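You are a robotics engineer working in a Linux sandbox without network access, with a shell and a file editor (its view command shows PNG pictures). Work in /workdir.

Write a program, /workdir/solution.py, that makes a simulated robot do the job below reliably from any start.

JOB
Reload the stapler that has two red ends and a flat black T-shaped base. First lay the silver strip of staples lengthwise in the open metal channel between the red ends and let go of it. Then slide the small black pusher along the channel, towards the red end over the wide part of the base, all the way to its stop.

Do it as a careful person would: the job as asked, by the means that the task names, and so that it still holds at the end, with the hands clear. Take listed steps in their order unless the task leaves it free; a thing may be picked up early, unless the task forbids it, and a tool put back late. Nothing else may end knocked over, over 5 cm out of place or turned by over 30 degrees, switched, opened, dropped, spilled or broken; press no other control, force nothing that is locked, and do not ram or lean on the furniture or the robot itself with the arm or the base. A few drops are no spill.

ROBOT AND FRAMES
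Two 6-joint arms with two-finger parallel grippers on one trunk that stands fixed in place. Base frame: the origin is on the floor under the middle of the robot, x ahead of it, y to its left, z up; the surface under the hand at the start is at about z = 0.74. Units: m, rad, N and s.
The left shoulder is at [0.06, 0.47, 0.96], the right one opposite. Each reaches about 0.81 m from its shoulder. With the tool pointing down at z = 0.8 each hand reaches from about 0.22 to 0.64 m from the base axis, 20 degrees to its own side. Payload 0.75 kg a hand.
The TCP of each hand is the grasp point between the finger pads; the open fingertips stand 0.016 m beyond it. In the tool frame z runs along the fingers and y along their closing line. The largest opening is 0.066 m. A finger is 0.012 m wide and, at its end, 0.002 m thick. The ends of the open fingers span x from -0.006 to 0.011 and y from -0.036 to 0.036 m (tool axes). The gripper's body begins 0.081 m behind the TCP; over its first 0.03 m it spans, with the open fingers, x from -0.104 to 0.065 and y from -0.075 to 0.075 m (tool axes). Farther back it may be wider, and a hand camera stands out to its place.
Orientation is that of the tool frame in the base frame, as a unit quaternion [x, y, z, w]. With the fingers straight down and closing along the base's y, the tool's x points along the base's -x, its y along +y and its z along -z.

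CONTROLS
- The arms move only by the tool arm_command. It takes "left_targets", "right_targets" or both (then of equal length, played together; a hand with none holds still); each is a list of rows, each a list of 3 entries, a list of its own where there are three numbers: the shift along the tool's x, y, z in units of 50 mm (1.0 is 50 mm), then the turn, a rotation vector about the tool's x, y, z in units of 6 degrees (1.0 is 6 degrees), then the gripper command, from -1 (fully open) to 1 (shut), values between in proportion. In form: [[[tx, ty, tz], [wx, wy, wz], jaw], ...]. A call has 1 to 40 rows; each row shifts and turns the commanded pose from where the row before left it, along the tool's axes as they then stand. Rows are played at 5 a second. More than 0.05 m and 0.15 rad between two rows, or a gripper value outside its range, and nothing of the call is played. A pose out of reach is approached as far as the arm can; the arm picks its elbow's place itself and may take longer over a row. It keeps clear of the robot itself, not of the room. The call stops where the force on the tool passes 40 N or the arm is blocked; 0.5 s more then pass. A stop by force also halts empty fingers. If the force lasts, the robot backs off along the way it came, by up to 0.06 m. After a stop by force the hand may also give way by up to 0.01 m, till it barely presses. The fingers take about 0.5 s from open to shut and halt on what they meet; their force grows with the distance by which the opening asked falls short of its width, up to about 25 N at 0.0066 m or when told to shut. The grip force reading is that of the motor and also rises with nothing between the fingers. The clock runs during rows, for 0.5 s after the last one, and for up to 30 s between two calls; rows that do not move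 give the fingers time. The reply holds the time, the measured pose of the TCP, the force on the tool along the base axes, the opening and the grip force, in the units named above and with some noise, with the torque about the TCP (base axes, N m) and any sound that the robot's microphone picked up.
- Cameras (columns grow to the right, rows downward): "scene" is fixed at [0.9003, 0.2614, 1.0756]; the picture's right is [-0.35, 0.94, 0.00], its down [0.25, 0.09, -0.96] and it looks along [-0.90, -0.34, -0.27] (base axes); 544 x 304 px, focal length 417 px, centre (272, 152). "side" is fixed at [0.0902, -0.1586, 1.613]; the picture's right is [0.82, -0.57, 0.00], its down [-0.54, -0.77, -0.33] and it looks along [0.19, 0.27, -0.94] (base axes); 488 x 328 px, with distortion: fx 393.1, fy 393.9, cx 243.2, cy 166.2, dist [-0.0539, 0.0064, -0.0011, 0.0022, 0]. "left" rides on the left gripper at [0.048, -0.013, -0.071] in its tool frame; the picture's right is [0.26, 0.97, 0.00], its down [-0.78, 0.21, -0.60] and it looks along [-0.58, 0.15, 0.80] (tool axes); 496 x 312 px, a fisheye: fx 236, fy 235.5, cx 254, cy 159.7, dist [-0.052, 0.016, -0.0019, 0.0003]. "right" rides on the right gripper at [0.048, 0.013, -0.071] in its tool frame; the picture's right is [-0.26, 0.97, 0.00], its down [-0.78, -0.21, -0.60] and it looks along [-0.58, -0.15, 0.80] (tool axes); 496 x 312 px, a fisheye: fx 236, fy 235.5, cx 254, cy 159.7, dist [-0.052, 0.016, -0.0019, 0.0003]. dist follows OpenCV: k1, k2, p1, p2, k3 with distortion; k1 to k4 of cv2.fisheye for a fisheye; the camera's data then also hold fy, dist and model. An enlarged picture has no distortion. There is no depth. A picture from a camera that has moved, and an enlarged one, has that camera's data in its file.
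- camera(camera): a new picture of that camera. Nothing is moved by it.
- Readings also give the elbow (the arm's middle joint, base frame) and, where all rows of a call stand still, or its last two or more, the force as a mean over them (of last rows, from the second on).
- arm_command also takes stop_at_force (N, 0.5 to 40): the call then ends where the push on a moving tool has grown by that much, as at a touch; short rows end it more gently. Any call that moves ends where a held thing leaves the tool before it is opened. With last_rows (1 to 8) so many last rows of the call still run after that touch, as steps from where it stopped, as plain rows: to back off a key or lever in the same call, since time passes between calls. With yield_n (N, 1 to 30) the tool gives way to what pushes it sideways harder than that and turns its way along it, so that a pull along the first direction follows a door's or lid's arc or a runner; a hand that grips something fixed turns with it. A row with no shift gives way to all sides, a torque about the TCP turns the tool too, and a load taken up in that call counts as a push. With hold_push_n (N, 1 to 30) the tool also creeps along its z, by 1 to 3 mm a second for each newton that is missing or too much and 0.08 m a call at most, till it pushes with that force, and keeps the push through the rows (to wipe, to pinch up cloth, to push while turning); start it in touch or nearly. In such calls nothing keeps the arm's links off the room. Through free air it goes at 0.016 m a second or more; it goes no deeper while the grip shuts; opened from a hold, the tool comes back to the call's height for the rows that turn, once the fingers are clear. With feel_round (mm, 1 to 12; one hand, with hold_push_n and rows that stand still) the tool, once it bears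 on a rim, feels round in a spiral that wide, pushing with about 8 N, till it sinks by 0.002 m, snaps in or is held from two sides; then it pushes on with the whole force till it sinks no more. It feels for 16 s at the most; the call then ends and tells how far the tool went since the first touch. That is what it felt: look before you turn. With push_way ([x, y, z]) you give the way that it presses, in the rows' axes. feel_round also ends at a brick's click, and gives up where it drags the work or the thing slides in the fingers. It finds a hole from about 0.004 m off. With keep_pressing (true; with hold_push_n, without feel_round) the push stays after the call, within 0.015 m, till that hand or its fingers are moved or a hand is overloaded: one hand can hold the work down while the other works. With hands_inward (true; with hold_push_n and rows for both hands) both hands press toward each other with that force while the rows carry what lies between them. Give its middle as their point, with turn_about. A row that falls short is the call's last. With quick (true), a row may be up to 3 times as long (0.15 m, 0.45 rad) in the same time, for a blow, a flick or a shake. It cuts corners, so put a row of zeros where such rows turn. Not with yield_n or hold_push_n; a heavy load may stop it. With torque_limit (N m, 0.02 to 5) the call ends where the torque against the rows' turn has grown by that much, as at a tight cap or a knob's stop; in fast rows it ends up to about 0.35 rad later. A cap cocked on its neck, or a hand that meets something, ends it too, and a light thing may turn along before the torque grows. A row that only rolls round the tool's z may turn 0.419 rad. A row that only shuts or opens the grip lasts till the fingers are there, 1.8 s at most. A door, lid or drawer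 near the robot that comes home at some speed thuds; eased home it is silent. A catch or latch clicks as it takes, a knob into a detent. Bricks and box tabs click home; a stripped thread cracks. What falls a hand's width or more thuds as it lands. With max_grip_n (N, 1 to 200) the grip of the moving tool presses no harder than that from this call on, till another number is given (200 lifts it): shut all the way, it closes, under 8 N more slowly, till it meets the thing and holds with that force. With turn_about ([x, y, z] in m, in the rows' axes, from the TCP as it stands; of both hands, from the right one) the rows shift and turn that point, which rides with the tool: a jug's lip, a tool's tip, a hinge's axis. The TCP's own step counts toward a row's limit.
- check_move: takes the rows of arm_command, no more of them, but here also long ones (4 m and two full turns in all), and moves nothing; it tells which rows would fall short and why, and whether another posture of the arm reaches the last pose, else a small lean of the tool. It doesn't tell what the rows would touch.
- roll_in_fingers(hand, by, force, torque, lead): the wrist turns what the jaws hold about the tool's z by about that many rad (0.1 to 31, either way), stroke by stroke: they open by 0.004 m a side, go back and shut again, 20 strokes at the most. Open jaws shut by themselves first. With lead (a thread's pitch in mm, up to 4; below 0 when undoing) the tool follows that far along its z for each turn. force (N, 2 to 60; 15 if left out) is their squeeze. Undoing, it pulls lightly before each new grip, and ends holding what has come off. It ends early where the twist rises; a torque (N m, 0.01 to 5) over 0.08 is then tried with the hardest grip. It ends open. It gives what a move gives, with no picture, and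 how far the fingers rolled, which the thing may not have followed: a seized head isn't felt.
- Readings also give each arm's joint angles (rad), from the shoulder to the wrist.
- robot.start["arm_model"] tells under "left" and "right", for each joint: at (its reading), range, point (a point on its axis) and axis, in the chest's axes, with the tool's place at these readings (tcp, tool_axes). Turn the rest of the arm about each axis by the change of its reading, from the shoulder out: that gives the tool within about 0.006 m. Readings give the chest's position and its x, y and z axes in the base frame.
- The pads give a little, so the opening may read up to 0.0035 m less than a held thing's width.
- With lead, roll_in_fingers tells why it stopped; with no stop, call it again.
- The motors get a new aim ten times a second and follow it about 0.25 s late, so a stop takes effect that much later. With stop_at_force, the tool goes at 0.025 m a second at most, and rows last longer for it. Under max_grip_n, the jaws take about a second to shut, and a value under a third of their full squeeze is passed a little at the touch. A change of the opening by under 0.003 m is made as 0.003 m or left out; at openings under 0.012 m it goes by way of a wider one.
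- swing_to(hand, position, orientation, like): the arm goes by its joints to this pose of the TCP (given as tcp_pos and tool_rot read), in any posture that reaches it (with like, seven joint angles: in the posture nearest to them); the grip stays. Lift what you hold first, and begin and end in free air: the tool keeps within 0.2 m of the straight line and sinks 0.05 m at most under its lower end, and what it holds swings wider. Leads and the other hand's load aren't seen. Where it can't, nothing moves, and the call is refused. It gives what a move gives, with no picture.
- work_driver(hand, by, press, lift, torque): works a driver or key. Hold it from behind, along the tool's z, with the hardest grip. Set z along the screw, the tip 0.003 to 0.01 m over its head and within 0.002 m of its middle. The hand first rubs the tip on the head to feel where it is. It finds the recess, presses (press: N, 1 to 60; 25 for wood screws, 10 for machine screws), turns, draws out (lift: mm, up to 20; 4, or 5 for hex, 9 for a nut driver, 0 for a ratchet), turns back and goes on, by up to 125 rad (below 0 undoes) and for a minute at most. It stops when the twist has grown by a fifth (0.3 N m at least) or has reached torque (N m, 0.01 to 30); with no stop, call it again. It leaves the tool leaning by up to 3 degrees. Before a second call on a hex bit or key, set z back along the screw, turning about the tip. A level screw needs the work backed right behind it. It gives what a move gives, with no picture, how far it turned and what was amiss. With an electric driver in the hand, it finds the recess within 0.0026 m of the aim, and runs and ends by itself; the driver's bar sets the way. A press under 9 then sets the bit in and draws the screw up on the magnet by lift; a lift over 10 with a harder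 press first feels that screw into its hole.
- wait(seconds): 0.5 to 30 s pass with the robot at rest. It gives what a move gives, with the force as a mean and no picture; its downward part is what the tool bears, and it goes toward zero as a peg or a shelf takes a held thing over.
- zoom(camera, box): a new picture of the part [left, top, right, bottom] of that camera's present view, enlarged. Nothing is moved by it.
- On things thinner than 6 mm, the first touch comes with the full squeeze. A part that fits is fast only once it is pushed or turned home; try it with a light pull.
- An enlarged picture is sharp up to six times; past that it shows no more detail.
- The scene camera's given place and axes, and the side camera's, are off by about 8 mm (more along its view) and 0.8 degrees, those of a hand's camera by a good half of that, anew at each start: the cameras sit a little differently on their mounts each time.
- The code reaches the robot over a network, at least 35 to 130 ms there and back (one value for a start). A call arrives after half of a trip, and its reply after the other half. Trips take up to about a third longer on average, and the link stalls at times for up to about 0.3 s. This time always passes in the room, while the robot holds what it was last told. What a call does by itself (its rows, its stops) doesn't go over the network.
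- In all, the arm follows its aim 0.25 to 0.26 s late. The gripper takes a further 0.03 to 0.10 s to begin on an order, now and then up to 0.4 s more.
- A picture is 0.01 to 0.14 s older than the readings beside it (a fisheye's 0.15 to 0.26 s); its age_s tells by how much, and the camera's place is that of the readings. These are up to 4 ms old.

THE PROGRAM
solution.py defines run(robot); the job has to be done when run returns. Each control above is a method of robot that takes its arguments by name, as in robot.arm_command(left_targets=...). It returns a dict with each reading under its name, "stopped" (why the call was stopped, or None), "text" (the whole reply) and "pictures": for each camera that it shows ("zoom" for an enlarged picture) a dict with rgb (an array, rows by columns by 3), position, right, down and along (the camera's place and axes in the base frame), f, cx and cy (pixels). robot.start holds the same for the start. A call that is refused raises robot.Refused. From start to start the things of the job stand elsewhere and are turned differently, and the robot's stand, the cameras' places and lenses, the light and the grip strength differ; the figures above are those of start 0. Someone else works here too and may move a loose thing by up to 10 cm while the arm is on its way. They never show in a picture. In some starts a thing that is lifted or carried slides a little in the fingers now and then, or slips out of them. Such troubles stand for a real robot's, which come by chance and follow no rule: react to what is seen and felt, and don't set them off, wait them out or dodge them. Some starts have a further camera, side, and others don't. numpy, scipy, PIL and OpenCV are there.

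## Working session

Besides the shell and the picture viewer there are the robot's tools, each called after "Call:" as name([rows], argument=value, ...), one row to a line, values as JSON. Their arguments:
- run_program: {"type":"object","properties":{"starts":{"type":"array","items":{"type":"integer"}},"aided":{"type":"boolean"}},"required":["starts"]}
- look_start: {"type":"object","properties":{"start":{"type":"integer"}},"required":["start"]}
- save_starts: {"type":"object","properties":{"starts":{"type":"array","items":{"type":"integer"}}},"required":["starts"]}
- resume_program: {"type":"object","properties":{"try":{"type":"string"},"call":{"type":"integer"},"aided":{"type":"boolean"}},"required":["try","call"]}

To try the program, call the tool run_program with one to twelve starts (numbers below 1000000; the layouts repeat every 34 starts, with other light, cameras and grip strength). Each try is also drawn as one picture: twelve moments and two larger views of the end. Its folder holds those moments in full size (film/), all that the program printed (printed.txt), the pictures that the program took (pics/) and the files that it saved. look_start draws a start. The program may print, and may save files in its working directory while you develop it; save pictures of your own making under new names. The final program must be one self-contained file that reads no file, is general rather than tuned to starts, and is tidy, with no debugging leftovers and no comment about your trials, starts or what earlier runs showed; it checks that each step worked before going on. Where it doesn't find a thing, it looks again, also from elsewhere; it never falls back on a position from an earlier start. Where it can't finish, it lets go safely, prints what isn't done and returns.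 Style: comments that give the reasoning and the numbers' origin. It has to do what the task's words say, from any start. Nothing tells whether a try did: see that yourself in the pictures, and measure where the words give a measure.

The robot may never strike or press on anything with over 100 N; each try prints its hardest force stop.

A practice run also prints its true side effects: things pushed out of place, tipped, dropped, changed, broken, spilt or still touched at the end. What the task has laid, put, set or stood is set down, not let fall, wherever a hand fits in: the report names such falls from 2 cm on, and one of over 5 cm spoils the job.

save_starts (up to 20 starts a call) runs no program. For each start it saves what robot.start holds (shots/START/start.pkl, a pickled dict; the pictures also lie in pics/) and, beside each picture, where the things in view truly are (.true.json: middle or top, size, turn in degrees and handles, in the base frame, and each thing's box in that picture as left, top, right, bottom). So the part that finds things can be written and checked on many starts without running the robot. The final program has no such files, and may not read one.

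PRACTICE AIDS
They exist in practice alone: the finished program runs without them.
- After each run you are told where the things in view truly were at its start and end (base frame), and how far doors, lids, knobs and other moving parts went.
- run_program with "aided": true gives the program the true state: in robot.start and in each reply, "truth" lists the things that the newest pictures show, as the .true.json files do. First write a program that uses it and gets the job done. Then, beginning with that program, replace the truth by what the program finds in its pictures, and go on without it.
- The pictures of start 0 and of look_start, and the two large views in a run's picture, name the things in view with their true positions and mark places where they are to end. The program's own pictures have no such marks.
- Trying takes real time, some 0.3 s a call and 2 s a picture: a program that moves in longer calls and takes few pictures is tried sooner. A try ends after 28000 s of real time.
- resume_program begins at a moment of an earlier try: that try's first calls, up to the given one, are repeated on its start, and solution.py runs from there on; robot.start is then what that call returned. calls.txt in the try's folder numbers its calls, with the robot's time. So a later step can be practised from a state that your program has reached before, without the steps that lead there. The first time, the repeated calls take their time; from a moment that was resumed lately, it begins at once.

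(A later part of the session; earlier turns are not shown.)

```bash
cd /workdir && cat runs/016_start7/out.txt | cut -c1-220 | head -90; cat runs/016_start7/calls.txt | cut -c1-200 | sed -n 1,50p
```

```text
>> recover
>> let_go left
>> let_go right
>> calibrate left
   TRUTH staple strip [0.316, 0.316, 0.744] -86.0
   TRUTH booklet stapler [0.34, -0.05, 0.765] -180.0
#1 t=5.2 left move [  8.  309.5 -40.7  -0.6  -0.5   0.1] miss [-1.5 -1.4  0. ] w 0.066 F [13.2, -1.2, 2.6]
#2 fit0 fit_fingers [-5.1  1.6  6.1  0.   0.   0. ] 1.0
>> calibrate right
#3 t=10.7 right move [   6.3 -312.7  -48.9    0.6   -0.5   -0.1] miss [-1.7  1.8 -1.5] w 0.066 F [11.5, 1.6, 2.4]
#4 fit1 fit_fingers [-3.5 -0.7 -3.1  0.   0.  -0.1] 1.0
#6 fit2 fit_stapler [  3.8 -13.6   9.2   0.3  -0.3  -1.4] 
   find_stapler [345.1 -50.4 740.    0.    0.   90.1] cpu 0.7
>> find_strip
#8 fit3 fit_strip [ 2.2  0.   2.8 -0.2  0.  -0.4] 
>> approach
   plan left 2.22 strip [ 313.2  317.2  754.8    0.     0.  -175.4] grasp [  0.    0.   -5.4  -0.  -16.    0. ] target [-20.    0.   54.8   0.    0.  180. ] cpu 3.1
#9 t=19.0 left move [ -15.3 -131.4  -80.6    0.    15.7    4.3] miss [-0.1  0.8 -0.2] w 0.066 F [-11.6, 5.7, 0.5]
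#10 fit4 fit_strip [ 0.6 -0.8 -1.6  0.1  1.7  1.8] 
>> pick 
   open_to 0.024 0.0235 cpu 0.0
#12 t=24.4 left move [  1.8  -0.6 -64.2  -0.1   1.9   2.5] miss [-0.9 -0.4 -1.1] w 0.0235 F [3.7, -1.6, 5.9]
#13 fit5 fit_strip [-0.8 -0.5  0.1 -0.  -0.1  0.3] 
   see_strip tips [  1.8   0.8  43.4   0.1 -16.   -0.6] skew [ 0.  -1.8 -2.5] cpu 0.1
#14 t=27.0 left move [  1.7   0.9 -34.9   0.1   0.    0.6] miss [-0.7 -0.9 -0. ] w 0.0235 F [3.7, -2.2, 5.3]
#15 fit6 fit_strip [-0.1 -0.3 -0.1  0.1  0.1  0.1] 
   see_strip tips [  0.9   1.1   8.6  -0.  -16.1   0. ] skew [ 0.1 -1.7 -2.6] cpu 0.1
#16 t=28.9 left move [  0.8   1.2 -14.   -0.   -0.1  -0. ] miss [-0.9 -0.7  0.2] w 0.0235 F [3.1, -2.1, 5.7]
#17 fit7 fit_strip [-0.2  0.2 -0.1 -0.1 -0.1  0. ] 
   see_strip tips [  1.2   0.4  -5.1  -0.1 -16.1  -0.1] skew [ 0.  -1.7 -2.7] cpu 0.1
   open_to 0 0.0108 cpu 0.0
   TRUTH staple strip [0.317, 0.315, 0.789] -86.0
#19 t=33.3 left move [ 0.  0. 45.  0.  0.  0.] miss [ 0.2 -1.5  0.2] w 0.0108 F [-1.5, 0.6, -10.0]
#20 fit8 fit_strip [-0.1 -0.3  0.5 -0.1  0.1  0.1] 
>> place left 
PRINT DROP 170 40 40 30
>> carry left 
   TRUTH staple strip [0.329, 0.135, 0.788] -1.0
#21 t=39.5 left move [  14.5 -177.6   -0.1    0.5    0.5   85. ] miss [-0.1  0.8 -0.7] w 0.0108 F [-8.5, 8.8, 4.3]
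   TRUTH staple strip [0.328, 0.138, 0.826] -1.0
#22 t=41.6 left move [ 0.   0.  41.3  0.   0.   0. ] miss [-1.4  1.9 -3.5] w 0.0108 F [-1.0, 2.5, -9.4]
   TRUTH staple strip [0.344, -0.075, 0.826] 0.0
#23 t=45.4 left move [  16.8 -212.1    3.2   -0.9   -0.2    0.5] miss [ 0.4  1.1 -2.7] w 0.0108 F [-13.5, 24.0, -0.2]
#25 fit9 fit_strip [ 0.1 -0.1 -3.1 -0.3 -0.2  0.2] 
#24 fit10 fit_stapler [ 6.2  4.1  0.3  0.8 -0.7 -0.4] 
   see_stapler tips [-25.3  -3.7  87.8] skew [-0.7 -2.6 -2.3] ends [[ 25.9  -2.9  82.1] [-74.1  -3.7  82.6]] grasp [  1.2   0.5  -2.5   0.4 -16.   -0.6] cpu 0.6
   TRUTH staple strip [0.301, 0.118, 0.825] 29.0
#26 t=50.0 left move [-43.1 194.3  -0.3   0.1   0.8  29.5] miss [ 0.6 -0.6 -0.2] w 0.0108 F [8.3, -12.2, -4.5]
   TRUTH staple strip [0.302, 0.118, 0.787] 29.0
#27 t=52.8 left move [ -0.6   0.6 -41.8   0.4   0.1  -0.2] miss [ 2.6 -0.6  3.6] w 0.0108 F [1.7, -3.4, 7.0]
   TRUTH staple strip [0.301, 0.119, 0.784] 29.0
#28 t=54.1 left move [-2.6  0.6 -3.6  0.3  0.3 -0.2] miss [1.3 0.6 0.7] w 0.0108 F [3.3, -2.5, 6.2]
   TRUTH staple strip [0.299, 0.118, 0.783] 28.0
#29 t=55.3 left move [-1.3 -0.6 -0.7  0.   0.1  0. ] miss [-0.4 -0.6  0.2] w 0.0108 F [2.2, -3.0, 6.3]
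   TRUTH staple strip [0.293, 0.121, 0.751] 64.0
   TRUTH booklet stapler [0.34, -0.05, 0.765] 180.0
   open_to 0.016 0.0156 cpu 0.0
   open_to 0 0.0 cpu 0.0
PRINT Setback: dropped
>> recover
>> let_go left
   open_to 0.016 0.0161 cpu 0.0
#33 t=61.5 left move [ 0.   0.  95.4  0.   0.   0. ] miss [-0.1  0.8 -1.5] w 0.0161 F [-0.7, 0.6, -9.8]
   open_to 0.066 0.0658 cpu 0.0
>> let_go right
#36 fit11 fit_stapler [  3.8 -13.7   9.2   0.3  -0.3  -1.4] 
   find_stapler [345.2 -50.4 740.    0.    0.   90.1] cpu 0.6
>> find_strip
#38 fit12 fit_strip None 
#38 fit13 fit_strip None 
#39 fit14 fit_strip None 
#39 fit15 fit_strip None 
#40 fit16 fit_strip None 
#40 fit17 fit_strip None 
#41 fit18 fit_strip None 
#41 fit19 fit_strip None 
#43 fit20 fit_strip None 
#43 fit21 fit_strip None 
#44 fit22 fit_strip None 
#44 fit23 fit_strip None 
#45 fit24 fit_strip None 
#45 fit25 fit_strip None 
#46 fit26 fit_strip None 
#46 fit27 fit_strip None 
#46 t=None left move [ -52.1  -72.9   10.4  -19.6   11.9 -118.8] miss [ 52.1  72.9 -10.4] w 0.0658 F None
PRINT Setback: the left hand does not reach [0.26 0.05 0.9 ]
>> recover
>> let_go left
>> let_go right
#48 fit28 fit_stapler [  3.8 -13.7   9.3   0.3  -0.3  -1.4] 
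1 5.2 s arm_command
2 5.3 s zoom
3 10.7 s arm_command
4 10.8 s zoom
5 11.2 s camera
6 11.3 s zoom
7 12.0 s camera
8 12.5 s zoom
9 19.0 s arm_command
10 19.1 s zoom
11 20.8 s arm_command
12 24.4 s arm_command
13 24.5 s zoom
14 27.0 s arm_command
15 27.1 s zoom
16 28.9 s arm_command
17 29.0 s zoom
18 30.5 s arm_command
19 33.3 s arm_command
20 33.4 s zoom
21 39.5 s arm_command
22 41.6 s arm_command
23 45.4 s arm_command
24 45.5 s zoom
25 45.6 s zoom
26 50.0 s arm_command
27 52.8 s arm_command
28 54.1 s arm_command
29 55.3 s arm_command
30 56.5 s arm_command
31 57.7 s arm_command
32 59.1 s arm_command
33 61.5 s arm_command
34 63.2 s arm_command
35 63.3 s camera
36 63.4 s zoom
37 64.1 s camera
38 64.5 s zoom
39 64.8 s zoom
40 65.2 s zoom
41 65.5 s zoom
42 65.9 s camera
43 66.4 s zoom
44 66.7 s zoom
45 67.0 s zoom
46 67.4 s zoom
47 67.7 s camera
48 67.8 s zoom
49 68.5 s camera
50 69.0 s zoom
```

```bash
cd /workdir && cat src/e_job.py
```

```text
# ------------------------------------------------------------------------------ the job

CLEAR_Z = TABLE_Z + 0.14        # fingertips over the robot's plate and all that is on the table
# How far a thing may be from where it is expected: on arrival, and after a short move.
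ROUGHLY, CLOSELY = loose(15 * MM, 4 * DEG), loose(4 * MM, 1.5 * DEG)
MOST_STEPS, MOST_SETBACKS = 40, 12      # the job takes 4 steps if nothing goes amiss


class Job:
    """The steps of the job.

    `stapler` and `strip` are their poses as last seen.  While a hand holds the strip, `errand`
    is the plan that it follows and `taken_at` the reading at which it closed.  `loaded` and
    `closed` tell whether the last look showed the strip in the channel and the pusher at its stop.
    """

    def __init__(self, robot):
        self.arms = [Arm(robot, side) for side in ("left", "right")]
        self.cameras = [Camera(robot, name) for name in ("scene", "side") if name in robot.start["pictures"]]
        self.uncalibrated = list(self.arms)
        self.stapler = self.strip = self.errand = self.taken_at = None
        self.loaded = self.closed = False
        self.setbacks = self.setbacks_in_hand = 0
        self.tried = []                                    # the tool's poses for all grasps so far

    @property
    def aside(self):
        """Shifts the viewpoints as setbacks recur, in case glare or a shadow is to blame."""
        return shift(*np.array([0.02, 0.02, 0]) * (0, 1, -1)[self.setbacks // 2 % 3])

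    @property
    def planner(self):
        return Planner(self.arms, self.stapler, self.tried)

    # ---- getting about

    def rise(self, arm):
        height = CLEAR_Z - (arm.pose @ TIP)[2, 3]
        if height > 0.015:
            arm.move(raised(arm.pose, height))

    def park(self, arm, yaw=np.pi):
        """Out to its own side, where it neither hides the things nor meets the other hand."""
        pose = pointing_down(0.33, 0.45 if arm.name == "left" else -0.45, TABLE_Z + 0.2, yaw)
        if apart(arm.read, pose) > 0.02:
            self.rise(arm)
            arm.skew = np.eye(3)
            arm.move(pose)

    def hover(self, arm, pose):
        """Bring an empty hand to a pose, over everything, with the other hand out of the way."""
        for other in self.arms:
            if other is not arm:
                self.park(other)
        if apart(arm.pose, pose) > 0.03:
            self.rise(arm)
            height = CLEAR_Z - (pose @ TIP)[2, 3]
            if height > 0.03:
                arm.move(raised(pose, height))
        arm.move(pose)

    def calibrate(self, arm):
        """Find where the camera sits on the hand; it takes a light ground behind both fingers."""
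        fits = []
        for yaw in np.array([180, 145, 215, 110, 250]) * DEG:
            self.park(arm, yaw)
            corners = np.concatenate([finger.grown(8 * MM) for finger in fingers(arm.opening, 0.012)])
            picture = arm.look_at(apply(arm.pose, corners), mask_fingers=False)
            fits.append(fit_fingers(picture, inv(arm.mount), arm.opening))
            if fits[-1][1] > 0.92:
                break
        tool, share = max(fits, key=lambda fit: fit[1])
        if share < 0.7:
            raise Setback(f"the {arm.name} camera does not make out its fingers")
        arm.mount = inv(tool)

    # ---- finding the things

    def viewpoints(self, near):
        """The fixed cameras, then the hands' cameras over all the table, beginning near a pose."""
        yield from self.cameras
        if self.errand:
            yield self.errand.arm
            return
        # Each view covers about 0.25 m.  Near the robot the hand leans, to look down by the plate.
        poses = [self.aside @ pointing_down(x, y, CLEAR_Z + 0.01, np.pi, lean)
                 for x, lean in ((0.25, STEEP_LEAN), (0.36, STEEP_LEAN / 2), (0.42, 0))
                 for y in (0.25, 0.05, -0.15, 0.45, -0.35)]
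        if near is not None:
            poses.sort(key=lambda pose: norm(pose[:3, 3] - near[:3, 3]))
        for pose in poses:
            arm = self.arms[int(pose[1, 3] < 0)]
            self.hover(arm, pose)
            yield arm

    def view_stapler(self, camera, guess, margin):
        corners = np.concatenate([solid.grown(margin) for solid in STAPLER])
        return camera.look_at(apply(guess, corners))

    def find_stapler(self):
        last_seen = [] if self.stapler is None else [self.stapler]
        for camera in self.viewpoints(self.stapler):
            for guess in stapler_guesses(camera.overview()) + last_seen:
                picture = self.view_stapler(camera, guess, 0.02)
                expected = inv(picture.pose) @ guess
                seen = fit_stapler(picture, expected, expected, ROUGHLY)
                if seen is not None:
                    self.stapler = camera.locate(seen, guess)
                    return
        raise Setback("the stapler is nowhere to be seen")

    def see_stapler(self, arm, spread=CLOSELY):
        """Take the stapler's pose, and that of a held strip, from the hand's camera."""
        picture = self.view_stapler(arm, self.stapler, 2 * spread[0])
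        if arm.held is not None:
            self.see_held(arm)
            picture.hide([STRIP.moved(inv(arm.mount) @ arm.held)], 1.5 * MM)
        seen = fit_stapler(picture, inv(picture.pose) @ self.stapler, inv(arm.mount), spread)
        if seen is None:
            raise Setback("the stapler is not where it was")
        self.stapler = arm.locate(seen, self.stapler)

    def from_channel(self, point):
        """How far a point is from the channel, as seen from above."""
        return CHANNEL.distance(apply(inv(self.stapler), point) * (1, 1, 0) + (0, 0, RIM_Z))

    def seek_strip(self, camera, centre, radius):
        """The strip's pose in the camera's frame, if it lies within `radius` of a point."""
        reach = np.array([-1, 1]) * (radius + STRIP_LENGTH / 2)
        picture = camera.look_at(centre + grid(reach, reach).reshape(-1, 3))
        picture.hide_under_plate()
        # It lies on the table or on the base, or, near the channel, also up there.
        heights = (BASE_Z, RIM_Z) if self.from_channel(centre) < radius + 0.03 else (BASE_Z,)
        for height in heights:
            for guess in seam_guesses(picture, np.r_[centre[:2], TABLE_Z + height], radius):
                seen = fit_strip(picture, inv(picture.pose) @ guess, ROUGHLY)
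                if seen is not None:
                    return seen
        return None

    def find_strip(self):
        """Search everywhere.  Only its seams, in an enlarged picture, tell the strip from other bars."""
        for camera in self.viewpoints(self.strip):
            overview = camera.overview()
            places = [(guess[:3, 3], 0.025) for guess in strip_guesses(overview)]
            if camera in self.arms:
                places.insert(0, (overview.on_level(overview.centre, TABLE_Z), 0.13))
            for centre, radius in places:
                seen = self.seek_strip(camera, centre, radius)
                if seen is not None:
                    self.strip = levelled(camera.eye @ seen)
                    self.strip[2, 3] = max(self.strip[2, 3], TABLE_Z + STRIP_HEIGHT)
                    return
        raise Setback("the strip of staples is nowhere to be seen")

    def see_strip(self, arm):
        picture = arm.look_at(apply(self.strip, STRIP.grown(0.016)))
        picture.hide_under_plate()
        seen = fit_strip(picture, inv(picture.pose) @ self.strip, CLOSELY)
        if seen is None:
            raise Setback("the strip is not where it was")
        self.strip = arm.locate(seen, self.strip)

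    def see_held(self, arm):
        """The strip may slide in the fingers, or pivot between their tips.

        Where glare hides its seams, the opening still tells that it is there, as last seen.
        """
        if not arm.gripping:
            raise Setback(f"the fingers, {arm.opening / MM:.0f} mm apart, do not hold the strip")
        picture = arm.look_at(apply(arm.pose @ arm.held, STRIP.grown(0.016)))
        for pitch in np.array([0, -15, 15, -30, 30]) * DEG:
            guess = inv(arm.mount) @ TIP @ turn(y=pitch) @ inv(TIP) @ arm.held
            seen = fit_strip(picture, guess, (6 * MM, MM, 2 * MM, 2 * DEG, 6 * DEG, 2 * DEG))
            if seen is not None:
                arm.held = arm.mount @ seen
                return

    # ---- moving the strip

    def approach(self):
        """Bring a hand over the strip, and return the plan by which it is to move it."""
        for _ in range(4):
            plan = self.planner.plan(self.strip)
            arm = plan.arm
            self.hover(arm, raised(plan.strip, 0.11) @ plan.grasp)
            # First within the cameras' error, then as far as someone may have moved it.
            for radius in (0.04, 0.12):
                seen = self.seek_strip(arm, plan.strip[:3, 3], radius)
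                if seen is not None:
                    break
            else:
                self.tried.append(plan.strip @ plan.grasp)
                raise Setback("the strip is not where it was")
            if (arm.eye @ seen)[:3, 0] @ plan.strip[:3, 0] < 0:
                seen = seen @ HALF_TURN
            self.strip = arm.locate(seen, plan.strip)
            if self.planner.still_suits(plan, self.strip):
                return plan
        raise Setback("the strip does not keep still")

    def drag(self, plan):
        """Draw the strip away from the robot's plate, with the shut fingers resting on it."""
        arm = plan.arm

        def off(out, height):
            return shift(out, 0, height) @ self.strip @ plan.grasp

        arm.steer(lambda: off(0.03, 0.05), self.see_strip, (12, 12, 12))
        arm.open_to(0)
        # Any nearer, the fingers would hide the strip.
        arm.steer(lambda: off(0.02, 0.012), self.see_strip, (5, 5, 5))
        arm.settle(off(0, 0.004), (2, 2, 3))
        for pose in (off(0, 0), plan.target @ off(0, 0)):
            arm.move(pose, SLOW, press=5 * MM)             # up to 15 N, as the arm gives 1 mm to 3 N
        self.strip = plan.target @ self.strip
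        arm.move(off(0, 0.03), SLOW)
        self.let_go(arm)

    def pick(self, plan):
        """Come down on the strip in three steps, looking after each; grip it and lift it."""
        arm = plan.arm

        def above(height):
            return lambda: raised(self.strip, height) @ plan.grasp

        arm.open_to(GRASP_OPENING)
        arm.steer(above(0.05), self.see_strip, (12, 12, 12))
        arm.steer(above(0.014), self.see_strip, (5, 2.5, 4))
        arm.steer(above(0), self.see_strip, (6, 3, 1.3))
        self.errand, self.taken_at, self.setbacks_in_hand = plan, arm.read, 0
        arm.held = inv(arm.pose) @ self.strip
        arm.held[1, 3] = 0                                 # the jaws centre it
        arm.open_to(0)
        if not arm.gripping:
            raise Setback("the fingers missed the strip")
        if before_plate(self.strip) < 0:
            # Out from under the plate first, midway between it and the table.
            arm.move(shift(0.01 - before_plate(self.strip), 0, 0.013) @ arm.pose, SLOW)
        lifted = raised(arm.pose, 0.045)                   # over the base and the other things, 3 cm high
        arm.steer(lambda: lifted, self.see_held, (15, 15, 7))

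    def carry(self, arm, goal):
        """Bring the held strip over the place that it has at the tool's pose `goal`.

        It stays low for as long as the way is free, so that it does not fall far if it slips.
        """
        def height(pose):
            return apply(pose @ arm.held, STRIP_ENDS)[:, 2].min() - self.stapler[2, 3]

        way = (goal @ arm.held - arm.pose @ arm.held)[:3, 3] * (1, 1, 0)
        for rest in np.arange(0.06, norm(way), 0.025):
            low = shift(*-rest * unit(way)) @ raised(goal, height(arm.pose) - height(goal))
            if self.planner.is_free(arm, low, 0.03):       # twice the error of the stapler's place
                arm.move(low)
                break
        # Over the pusher, or else over the robot's plate, by the 12 mm that the arm may sag unread.
        for level in (0.088, 0.12):
            arm.move(raised(arm.pose, level - height(arm.pose)), 2 * SLOW)
            high = raised(goal, level - height(goal))
            if self.planner.is_free(arm, high, 0.012):
                break
        arm.move(high)

    def place(self, arm, target):
        """Carry the strip to a target in the stapler's frame and let go of it there."""
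        def over(height):
            tool = self.stapler @ target @ inv(arm.held)
            if target[2, 3] > RIM_Z:
                # However deep the strip now sits in the fingers, it is they that stop at the rim.
                height += RIM_Z - apply(inv(self.stapler) @ tool, TIP_ENDS)[:, 2].min()
            return raised(tool, height)

        self.carry(arm, over(0))
        self.see_stapler(arm, ROUGHLY)
        arm.steer(lambda: over(25 * MM), self.see_stapler, (6, 4, 4))
        if target[2, 3] > RIM_Z:
            # Both ends are lined up to under half of the 3 mm of play before they enter.
            arm.steer(lambda: over(9 * MM), self.see_stapler, (6, 1.3, 3))
            arm.steer(lambda: over(0.5 * MM), self.see_stapler, (8, 2.2, 1.8))
        else:
            arm.steer(lambda: over(1.5 * MM), self.see_held, (10, 10, 2))
        self.let_go(arm)

    def put_back(self, arm):
        """Lower the held strip to where it was taken from."""
        back = raised(arm.corrected(self.taken_at), 2 * MM)
        back = shift(max(0, -before_plate(back @ arm.held))) @ back
        self.carry(arm, back)
        arm.move(back, SLOW)

    def let_go(self, arm):
        """Open by 2 mm a side, which keeps off the channel's walls; rise, and only then open wide."""
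        if arm.held is not None:
            self.strip, arm.held, self.errand = arm.pose @ arm.held, None, None
        if arm.jaw == 1:
            arm.open_to(max(arm.opening, STRIP_WIDTH) + 4 * MM)
        self.rise(arm)
        if arm.jaw > -1:
            arm.open_to(FULL_OPENING)

    # ---- the pusher

    def behind_tab(self, travel, height=0.0):
        """The tool's pose with the fingertips' leading corner on the tab's back, at that travel.

        They meet it halfway up, 1 cm over the rear end.  The fingers widen by 20 degrees towards
        the hand, so they lean by a little more, and the tips touch first.
        """
        back = TAB.corners[:, 0].min() - TAB.radius + travel
        return self.stapler @ pointing_down(back - 5.5 * MM, 0, 60 * MM + height, np.pi, -24 * DEG)

    def inspect(self):
        """Look into the channel; returns the hand that looked and the pusher's travel."""
        overlook = self.stapler @ self.aside @ pointing_down(-0.09, 0, 0.14, np.pi)
        arm = max(self.arms, key=lambda arm: min(arm.ease(overlook), arm.ease(self.behind_tab(TRAVEL))))
        self.hover(arm, overlook)
        self.see_stapler(arm, ROUGHLY)
        picture = arm.look_at(apply(self.stapler, CHANNEL.grown(0.012)))
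        stapler = inv(picture.pose) @ self.stapler
        travel = fit_pusher(picture, stapler)
        midway = shift(IN_CHANNEL[0, 3] + (travel or 0) / 2, 0, FLOOR_Z + STRIP_HEIGHT)
        seen = fit_strip(picture, stapler @ midway, (12 * MM, 3 * MM, 8 * MM, DEG, 4 * DEG, 2 * DEG))
        self.loaded = False
        if seen is not None:
            self.strip = picture.pose @ seen
            # An end that rides on a wall would be 12 mm too high.
            ends = apply(inv(stapler) @ seen, STRIP_ENDS)
            self.loaded = bool((abs(ends[:, 1:] - (0, FLOOR_Z)) < 6 * MM).all())
        self.closed = self.loaded and travel is not None and travel > TRAVEL - 2 * MM
        return arm, travel

    def push(self, arm, travel):
        """Come down 12 mm behind the tab and slide it to its stop, aiming 2 mm beyond."""
        if travel is None:
            raise Setback("the pusher does not show")
        arm.open_to(4 * MM)                                # both tips bear on the 16 mm wide tab
        arm.steer(lambda: self.behind_tab(travel - 0.015, 0.03), self.see_stapler, (5, 5, 5))
        arm.steer(lambda: self.behind_tab(travel - 0.012), self.see_stapler, (5, 2, 3))
        arm.steer(lambda: self.behind_tab(TRAVEL + 2 * MM), self.see_stapler, (3, 4, 4))
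        arm.move(self.behind_tab(TRAVEL - 0.012, 0.005), SLOW)
        self.let_go(arm)

    # ---- the whole

    def advance(self, lost):
        """Do the next step, as the things now stand.  If `lost`, look for them first."""
        while self.uncalibrated:
            self.calibrate(self.uncalibrated[0])
            del self.uncalibrated[0]
        if lost:
            self.find_stapler()
        if self.errand:
            self.place(self.errand.arm, self.errand.target)
            return
        if self.strip is None or lost and self.from_channel(self.strip[:3, 3]) > 0.03:
            self.find_strip()
        if self.from_channel(self.strip[:3, 3]) <= 0.03:
            arm, travel = self.inspect()
            if self.loaded:
                if not self.closed:
                    self.push(arm, travel)
                return
            seen = self.seek_strip(arm, self.strip[:3, 3], 0.1)
            if seen is None:
                self.find_strip()
            else:
                self.strip = arm.eye @ seen
        plan = self.approach()
        self.tried.append(self.strip @ plan.grasp)
        if plan.hold is None:
            self.drag(plan)
        else:
            self.pick(plan)

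    def recover(self, give_up=False):
        """Get the hands clear after a setback; a strip that is still held gets three tries."""
        for arm in self.arms:
            if arm.held is not None and arm.gripping:
                self.setbacks_in_hand += 1
                if self.setbacks_in_hand < 3 and not give_up:
                    continue
                self.put_back(arm)
            self.let_go(arm)


def run(robot):
    job = Job(robot)
    lost = True
    for _ in range(MOST_STEPS):
        try:
            if lost:
                job.recover()
            job.advance(lost)
            lost = False
        except (Setback, robot.Refused) as setback:
            print("Setback:", setback)
            job.setbacks, lost = job.setbacks + 1, True
        if job.closed or job.setbacks == MOST_SETBACKS:
            break
    try:
        job.recover(give_up=True)
        for arm in job.arms:
            job.park(arm)
    except (Setback, robot.Refused) as setback:
        print("The hands are not clear:", setback)
    if job.closed:
        print("Done: the strip lies in the channel and the pusher is at its stop.")
    elif job.loaded:
        print("Not done: the strip lies in the channel, but the pusher is not at its stop.")
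    else:
        print("Not done: the strip is not in the channel, and the pusher is not at its stop.")
```

```bash
cd /workdir && cat src/a_base.py src/d_plan.py
```

```text
"""Reload the stapler: lay the strip of staples in the channel, then slide the pusher home.

The channel leaves the strip 3 mm a side, while the arms' readings are off by a centimetre and
some degrees.  So every fine move is steered by the hand's own camera: shape models of the
fingertips, the strip and the stapler are fitted to its pictures, and the hand is moved by
what lies between them.  The fixed cameras only tell where to look.

Poses are 4 x 4 matrices, in the base frame unless said otherwise; units are m, rad and N.
"""
import collections
import itertools

import cv2
import numpy as np
from numpy.lib.stride_tricks import sliding_window_view
from scipy import ndimage
from scipy.spatial.transform import Rotation

MM = 1e-3
DEG = np.pi / 180
TABLE_Z = 0.74
inv = np.linalg.inv
norm = np.linalg.norm


# ------------------------------------------------------------------------------ geometry

def frame(axes=np.eye(3), origin=(0, 0, 0)):
    pose = np.eye(4)
    pose[:3, :3], pose[:3, 3] = axes, origin
    return pose


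def rotation(vector):
    return cv2.Rodrigues(np.array(vector, float))[0]


def rotvec(axes):
    return Rotation.from_matrix(axes).as_rotvec()


def squared(axes):
    """The true rotation nearest to axes that were given rounded."""
    return Rotation.from_matrix(axes).as_matrix()


def shift(x=0.0, y=0.0, z=0.0):
    return frame(origin=(x, y, z))


def turn(x=0.0, y=0.0, z=0.0):
    return frame(rotation((x, y, z)))


def apply(pose, points):
    return np.asarray(points) @ pose[:3, :3].T + pose[:3, 3]


def unit(vectors):
    return vectors / (norm(vectors, axis=-1, keepdims=True) + 1e-12)


def heading(pose):
    return np.arctan2(pose[1, 0], pose[0, 0])


def levelled(pose):
    return shift(*pose[:3, 3]) @ turn(z=heading(pose))


def difference(a, b):
    """The shift and the turn (base axes) that take pose a to pose b."""
    return np.r_[b[:3, 3] - a[:3, 3], rotvec(b[:3, :3] @ a[:3, :3].T)]


def apart(a, b):
    """How far two poses differ; a turn counts by what it moves a point 0.1 m away."""
    return norm(difference(a, b) * np.repeat((1, 0.1), 3))


def grid(xs, ys, z=0.0):
    """Points of a plane, indexed [x, y]."""
    return np.stack(np.broadcast_arrays(np.asarray(xs)[:, None], np.asarray(ys), z), -1)


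class Solid:
    """A convex body with the eight corners of a box, rounded off by `radius` all round."""
    EDGES = [(i, i | bit) for i in range(8) for bit in (1, 2, 4) if not i & bit]

    def __init__(self, corners, radius=0.0):
        self.corners, self.radius = np.asarray(corners, float), radius

    @classmethod
    def box(cls, xs, half_width, zs, radius=0.0):
        """From outer measures in mm."""
        spans = [(low + radius, high - radius) for low, high in (xs, (-half_width, half_width), zs)]
        return cls(np.array(list(itertools.product(*spans))) * MM, radius * MM)

    def moved(self, pose):
        return Solid(apply(pose, self.corners), self.radius)

    def grown(self, margin):
        """The corners of the bounding box, with a margin."""
        reach = self.radius + margin
        return np.array(list(itertools.product(*zip(self.corners.min(0) - reach, self.corners.max(0) + reach))))

    def edge_points(self):
        return np.concatenate([np.linspace(self.corners[i], self.corners[j], 12) for i, j in self.EDGES])

    def distance(self, points):
        """Of points from the body's bounding box."""
        beyond = np.maximum(self.corners.min(0) - points, points - self.corners.max(0))
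        return norm(np.maximum(beyond, 0), axis=-1) - self.radius

    def outline(self, eye, spacing):
        """Samples of the silhouette as seen from `eye`: (point, tangent, outward normal) each."""
        samples = []
        for i, j in self.EDGES:
            a, b = self.corners[i], self.corners[j]
            outward = unit(np.cross(b - a, a - eye))
            outward *= np.sign((a - self.corners.mean(0)) @ outward)
            if ((self.corners - a) @ outward).max() < 1e-6:
                count = int(np.ceil(norm(b - a) / spacing - 0.5))
                samples += [(a + (b - a) * (k + 0.5) / count + self.radius * outward,
                             unit(b - a), outward) for k in range(count)]
        return np.reshape(samples, (-1, 3, 3))


# ------------------------------------------------------------------------------ the things
# All measures are in mm and were taken from enlarged pictures.

# The stapler's frame: on the table under its middle, x along the channel towards the wide end.
WIDE_BASE = Solid.box((0, 150), 110, (2.5, 11.5), 3.6)
STEM = Solid.box((-150, 4), 34.8, (2.5, 11.5), 3.6)
REAR_END = Solid.box((-147.6, -110.2), 17.9, (11, 50), 5.8)
FRONT_END = Solid.box((52.5, 95.3), 15.9, (34, 62), 8.4)
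CHANNEL = Solid.box((-110, 53), 11, (34, 48))
TAB = Solid.box((-103, -97), 7.8, (47, 75.5), 2)           # the black pusher, drawn back
UPPER_PARTS = [REAR_END, FRONT_END, CHANNEL, TAB]
STAPLER = UPPER_PARTS + [WIDE_BASE, STEM]
TRAVEL = 46 * MM                                           # the channel's length less the strip's
BASE_Z, FLOOR_Z, RIM_Z = 12 * MM, 36 * MM, 48 * MM
RIM_Y = 10 * MM                                            # middle of the 2 mm walls

# The strip's frame: in the middle of its top face, x along it.  A dark seam crosses it every
# 4 mm.  The metal mirrors the room, so only the seams look alike from every side.
STRIP_LENGTH, STRIP_WIDTH, STRIP_HEIGHT = 100 * MM, 12 * MM, 8 * MM
STRIP = Solid.box((-50, 50), 6, (-8, 0))
STRIP_ENDS = np.array([(x, 0, -STRIP_HEIGHT) for x in (-STRIP_LENGTH / 2, STRIP_LENGTH / 2)])
PITCH = 4 * MM
SEAMS = np.arange(-12, 13) * PITCH

# The fingers are wedges that end in an edge 10 mm long.  TIP is midway between the two edges.
FULL_OPENING, TIP_LENGTH = 66 * MM, 10 * MM
TIP = shift(3.1 * MM, 0, 16 * MM)
TIP_ENDS = apply(TIP, [(-TIP_LENGTH / 2, 0, 0), (TIP_LENGTH / 2, 0, 0)])
# Behind them, in the tool frame: their rail, a housing on one side and the camera on the other.
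HAND = [Solid.box((-22, 20), 75, (-111, -81)), Solid.box((-104, -20), 26, (-145, -98)),
        Solid.box((20, 65), 28, (-100, -70))]
# The plate that the arms stand on overhangs the table (base frame).
PLATE = Solid.box((-200, 177), 600, (773, 835))
PLATE_X, PLATE_Z = PLATE.corners[:, 0].max(), PLATE.corners[:, 2].min()     # its lower front edge


def fingers(opening, length):
    """The last `length` of both fingers, in the tool frame."""
    return [Solid(apply(TIP, [(x, side * (opening / 2 + y), -up)
                              for up in (0, length)
                              for x in (-5 * MM - 0.366 * up, 5 * MM + 0.196 * up)
                              for y in (0.105 * up, 1.5 * MM + 0.45 * up)]))
            for side in (-1, 1)]


# ------------------------------------------------------------------------------ planning

HALF_TURN = turn(z=np.pi)
BITE = 6.8 * MM                 # of the strip's 8 mm: deep, as it may slide down, yet off the table
GRASP_OPENING = 24 * MM         # 6 mm a side for the error of the last step down
PLATE_MARGIN = 8 * MM           # the plate's place is known by the readings only
LEANS = np.array([8, 0, 16, 24, -8, -16]) * DEG            # of the fingers, along the strip
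TILTS = np.array([0, 8, -8, 16, -16, 24, -24]) * DEG       # and across it
SLIDES = np.array([0, -20, 20, -38, 38]) * MM              # from its middle
STEEP_LEAN = 35 * DEG           # the camera looks straight down; the housing stays 3 cm over the tips
HAND_POINTS = np.concatenate([solid.edge_points() for solid in HAND + fingers(GRASP_OPENING, 0.06)])

# Where the strip is let go, in the stapler's frame.  In the channel that is midway between the
# pusher and the front end.  The fingers could not open in there, so they stop at its rim, with
# the strip entered between the walls and 1 cm over the floor.  On the wide base, one hand can
# leave the strip for the other.
IN_CHANNEL = shift(-20 * MM, 0, RIM_Z + BITE)
ON_BASE = [shift(x * MM, y * MM, BASE_Z + STRIP_HEIGHT) for x in (55, 90) for y in (-85, -60, 60, 85)]
# What the hand has to keep off.  It may come down to the channel's rim, so that is set lower.
OBSTACLES = [REAR_END, FRONT_END, TAB, CHANNEL.moved(shift(z=-4 * MM))]

# How an arm is to move the strip from the pose `strip` to `target`.  `grasp` is the tool's pose in
# the strip's frame as the jaws close, and `hold` the same once the strip has lined up with them.
# A drag has no `hold`, and its `target` is a shift in the base frame.
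Plan = collections.namedtuple("Plan", "cost arm strip grasp hold target", defaults=[np.inf] + [None] * 5)


def cheapest(*plans):
    return min(plans, key=lambda plan: plan.cost)


def pointing_down(x, y, z, yaw=0.0, lean=0.0):
    """The tool's pose with its tips at a point, its x heading `yaw` and its tips leaning that way."""
    return shift(x, y, z) @ turn(z=yaw) @ turn(x=np.pi) @ turn(y=lean) @ inv(TIP)


def raised(pose, height):
    return shift(z=height) @ pose


def before_plate(strip):
    """How far the strip lies in front of the robot's plate."""
    return apply(strip, STRIP.corners)[:, 0].min() - PLATE_X - PLATE_MARGIN


class Planner:
    """Chooses the hand and the grasp.  A cost of 1 stands for a slight drawback, 4 for a real risk."""

    def __init__(self, arms, stapler, tried):
        self.arms, self.stapler, self.tried = arms, stapler, tried

    def staleness(self, tool):
        """The cost of taking hold much as before: glare or a reach that failed would fail again."""
        return sum(2 * np.exp(-(apart(tool, pose) / 0.02) ** 2) for pose in self.tried)

    def room(self, points, parts):
        """How far points keep from each of these parts of the stapler, and from the robot's plate."""
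        at_stapler = apply(inv(self.stapler), points)
        return np.array([part.distance(at_stapler).min() for part in parts]
                        + [PLATE.distance(points).min() - PLATE_MARGIN])

    def strain(self, arm, tool):
        """The cost of a pose: 0 with ample reach and 2 cm of room, infinite with none."""
        room = self.room(apply(tool, HAND_POINTS), OBSTACLES)
        if room.min() < 2 * MM:
            return np.inf
        # The joints need 0.13 rad to spare for making up the skew, also on the way down.
        ease = min(arm.ease(tool), arm.ease(raised(tool, 0.08)))
        return np.inf if ease < 0.13 else 10 * max(0, 0.33 - ease) + 100 * (0.02 - room).clip(0).sum()

    def is_free(self, arm, goal, margin):
        """Whether hand and strip keep this margin, or the room that they have, all the way to `goal`."""
        points = np.r_[HAND_POINTS, apply(arm.held, STRIP.edge_points())]
        try:
            poses = [arm.corrected(arm.forward(joints)[0]) for joints in arm.route(goal, BRISK)]
        except Setback:
            return False
        room = np.array([self.room(apply(pose, points), UPPER_PARTS) for pose in poses])
        return (room >= np.minimum(margin, room[0] - MM)).all()

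    def grasps(self, strip, tilts=(0,)):
        """Plans without a target: for each arm and each way to hold the strip, the best way in."""
        plans = []
        for arm, slide, lean in itertools.product(self.arms, SLIDES, LEANS):
            hold = pointing_down(slide, 0, 0, 0, lean)
            hold = raised(hold, -BITE - apply(hold, TIP_ENDS)[:, 2].min())
            best = Plan()
            for tilt, pose in itertools.product(tilts, (strip, strip @ HALF_TURN)):
                # A slight lean brings the camera over the strip; held in its middle, it hangs level;
                # tilted jaws roll it over by as much; and the less it has to be turned, the better.
                cost = (2 * abs(lean - LEANS[0]) + 60 * abs(slide) + 36 * tilt ** 2
                        + 0.15 * (1 + pose[:3, 0] @ self.stapler[:3, 0]))
                if cost < best.cost:
                    grasp = shift(z=STRIP_WIDTH * abs(tilt) - BITE) @ turn(x=tilt) @ raised(hold, BITE)
                    cost += self.strain(arm, pose @ grasp) + self.staleness(pose @ grasp)
                    best = cheapest(best, Plan(cost, arm, pose, grasp, hold))
            plans.append(best)
        return sorted(plans, key=lambda plan: plan.cost)

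    def transfer(self, grasps, target):
        """The best of these grasps by which to bring the strip to a target."""
        best = Plan()
        for plan, pose in itertools.product(grasps, (target, target @ HALF_TURN)):
            # The camera looks along the strip's -x, and should face the base's centroid at 0.04.
            cost = plan.cost + (pose[0, 0] * (0.04 - pose[0, 3]) > 0)
            if cost < best.cost:
                cost += self.strain(plan.arm, self.stapler @ pose @ plan.hold)
                best = cheapest(best, plan._replace(cost=cost, target=pose))
        return best

    def drag(self, strip):
        """Where to set the fingertips' lower corner on the strip, and which way to draw it."""
        best = Plan()
        for way in grid((0.03, 0.06, 0.09), (0, -0.05, 0.05, -0.1, 0.1)).reshape(-1, 3):
            swept = apply(strip, STRIP.edge_points()) + np.linspace(0.2 * way, way, 5)[:, None]
            if self.room(swept, STAPLER)[:-1].min() < 5 * MM:
                continue
            for arm, slide in itertools.product(self.arms, SLIDES):
                # It should end 5 cm before the plate, and follows best if drawn by its leading end.
                cost = (200 * max(0, 0.05 - before_plate(strip) - way[0]) + 20 * norm(way)
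                        - 30 * slide * (strip[:3, 0] @ unit(way)))
                if cost < best.cost:
                    spot = apply(strip, (slide, 0, 0))
                    tool = pointing_down(*spot, np.pi, STEEP_LEAN) @ shift(TIP_LENGTH / 2)
                    cost += self.staleness(tool) + self.strain(arm, shift(*way) @ tool)
                    cost += self.strain(arm, shift(PLATE_MARGIN) @ tool)       # no margin to spare here
                    best = cheapest(best, Plan(cost, arm, strip, inv(strip) @ tool, None, shift(*way)))
        return best

    def plan(self, strip):
        """Into the channel if one hand reaches both; else onto the base, for a second grasp.

        A strip that lies too close to the robot's plate for a good grasp is dragged out first.
        """
        grasps = self.grasps(strip, TILTS)
        if grasps[0].cost > 4 and before_plate(strip) < 0.04:
            plan = self.drag(strip)
            if plan.arm:
                return plan
        plan = self.transfer(grasps, IN_CHANNEL)
        least = plan.cost - 3                              # the price of handling it twice
        for spot in ON_BASE:
            first = self.transfer([grasp for grasp in grasps if grasp.cost < least], spot)
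            if first.cost < least:
                cost = first.cost + self.transfer(self.grasps(self.stapler @ spot), IN_CHANNEL).cost
                if cost < least:
                    plan, least = first, cost
        if not plan.arm:
            raise Setback("neither hand can get at the strip and bring it to the stapler")
        return plan

    def still_suits(self, plan, strip):
        """Whether a plan holds for the strip as a closer look shows it."""
        then, now = (self.strain(plan.arm, pose @ plan.grasp) for pose in (plan.strip, strip))
        return apart(plan.strip, strip) < 0.03 and now <= then + 1
```

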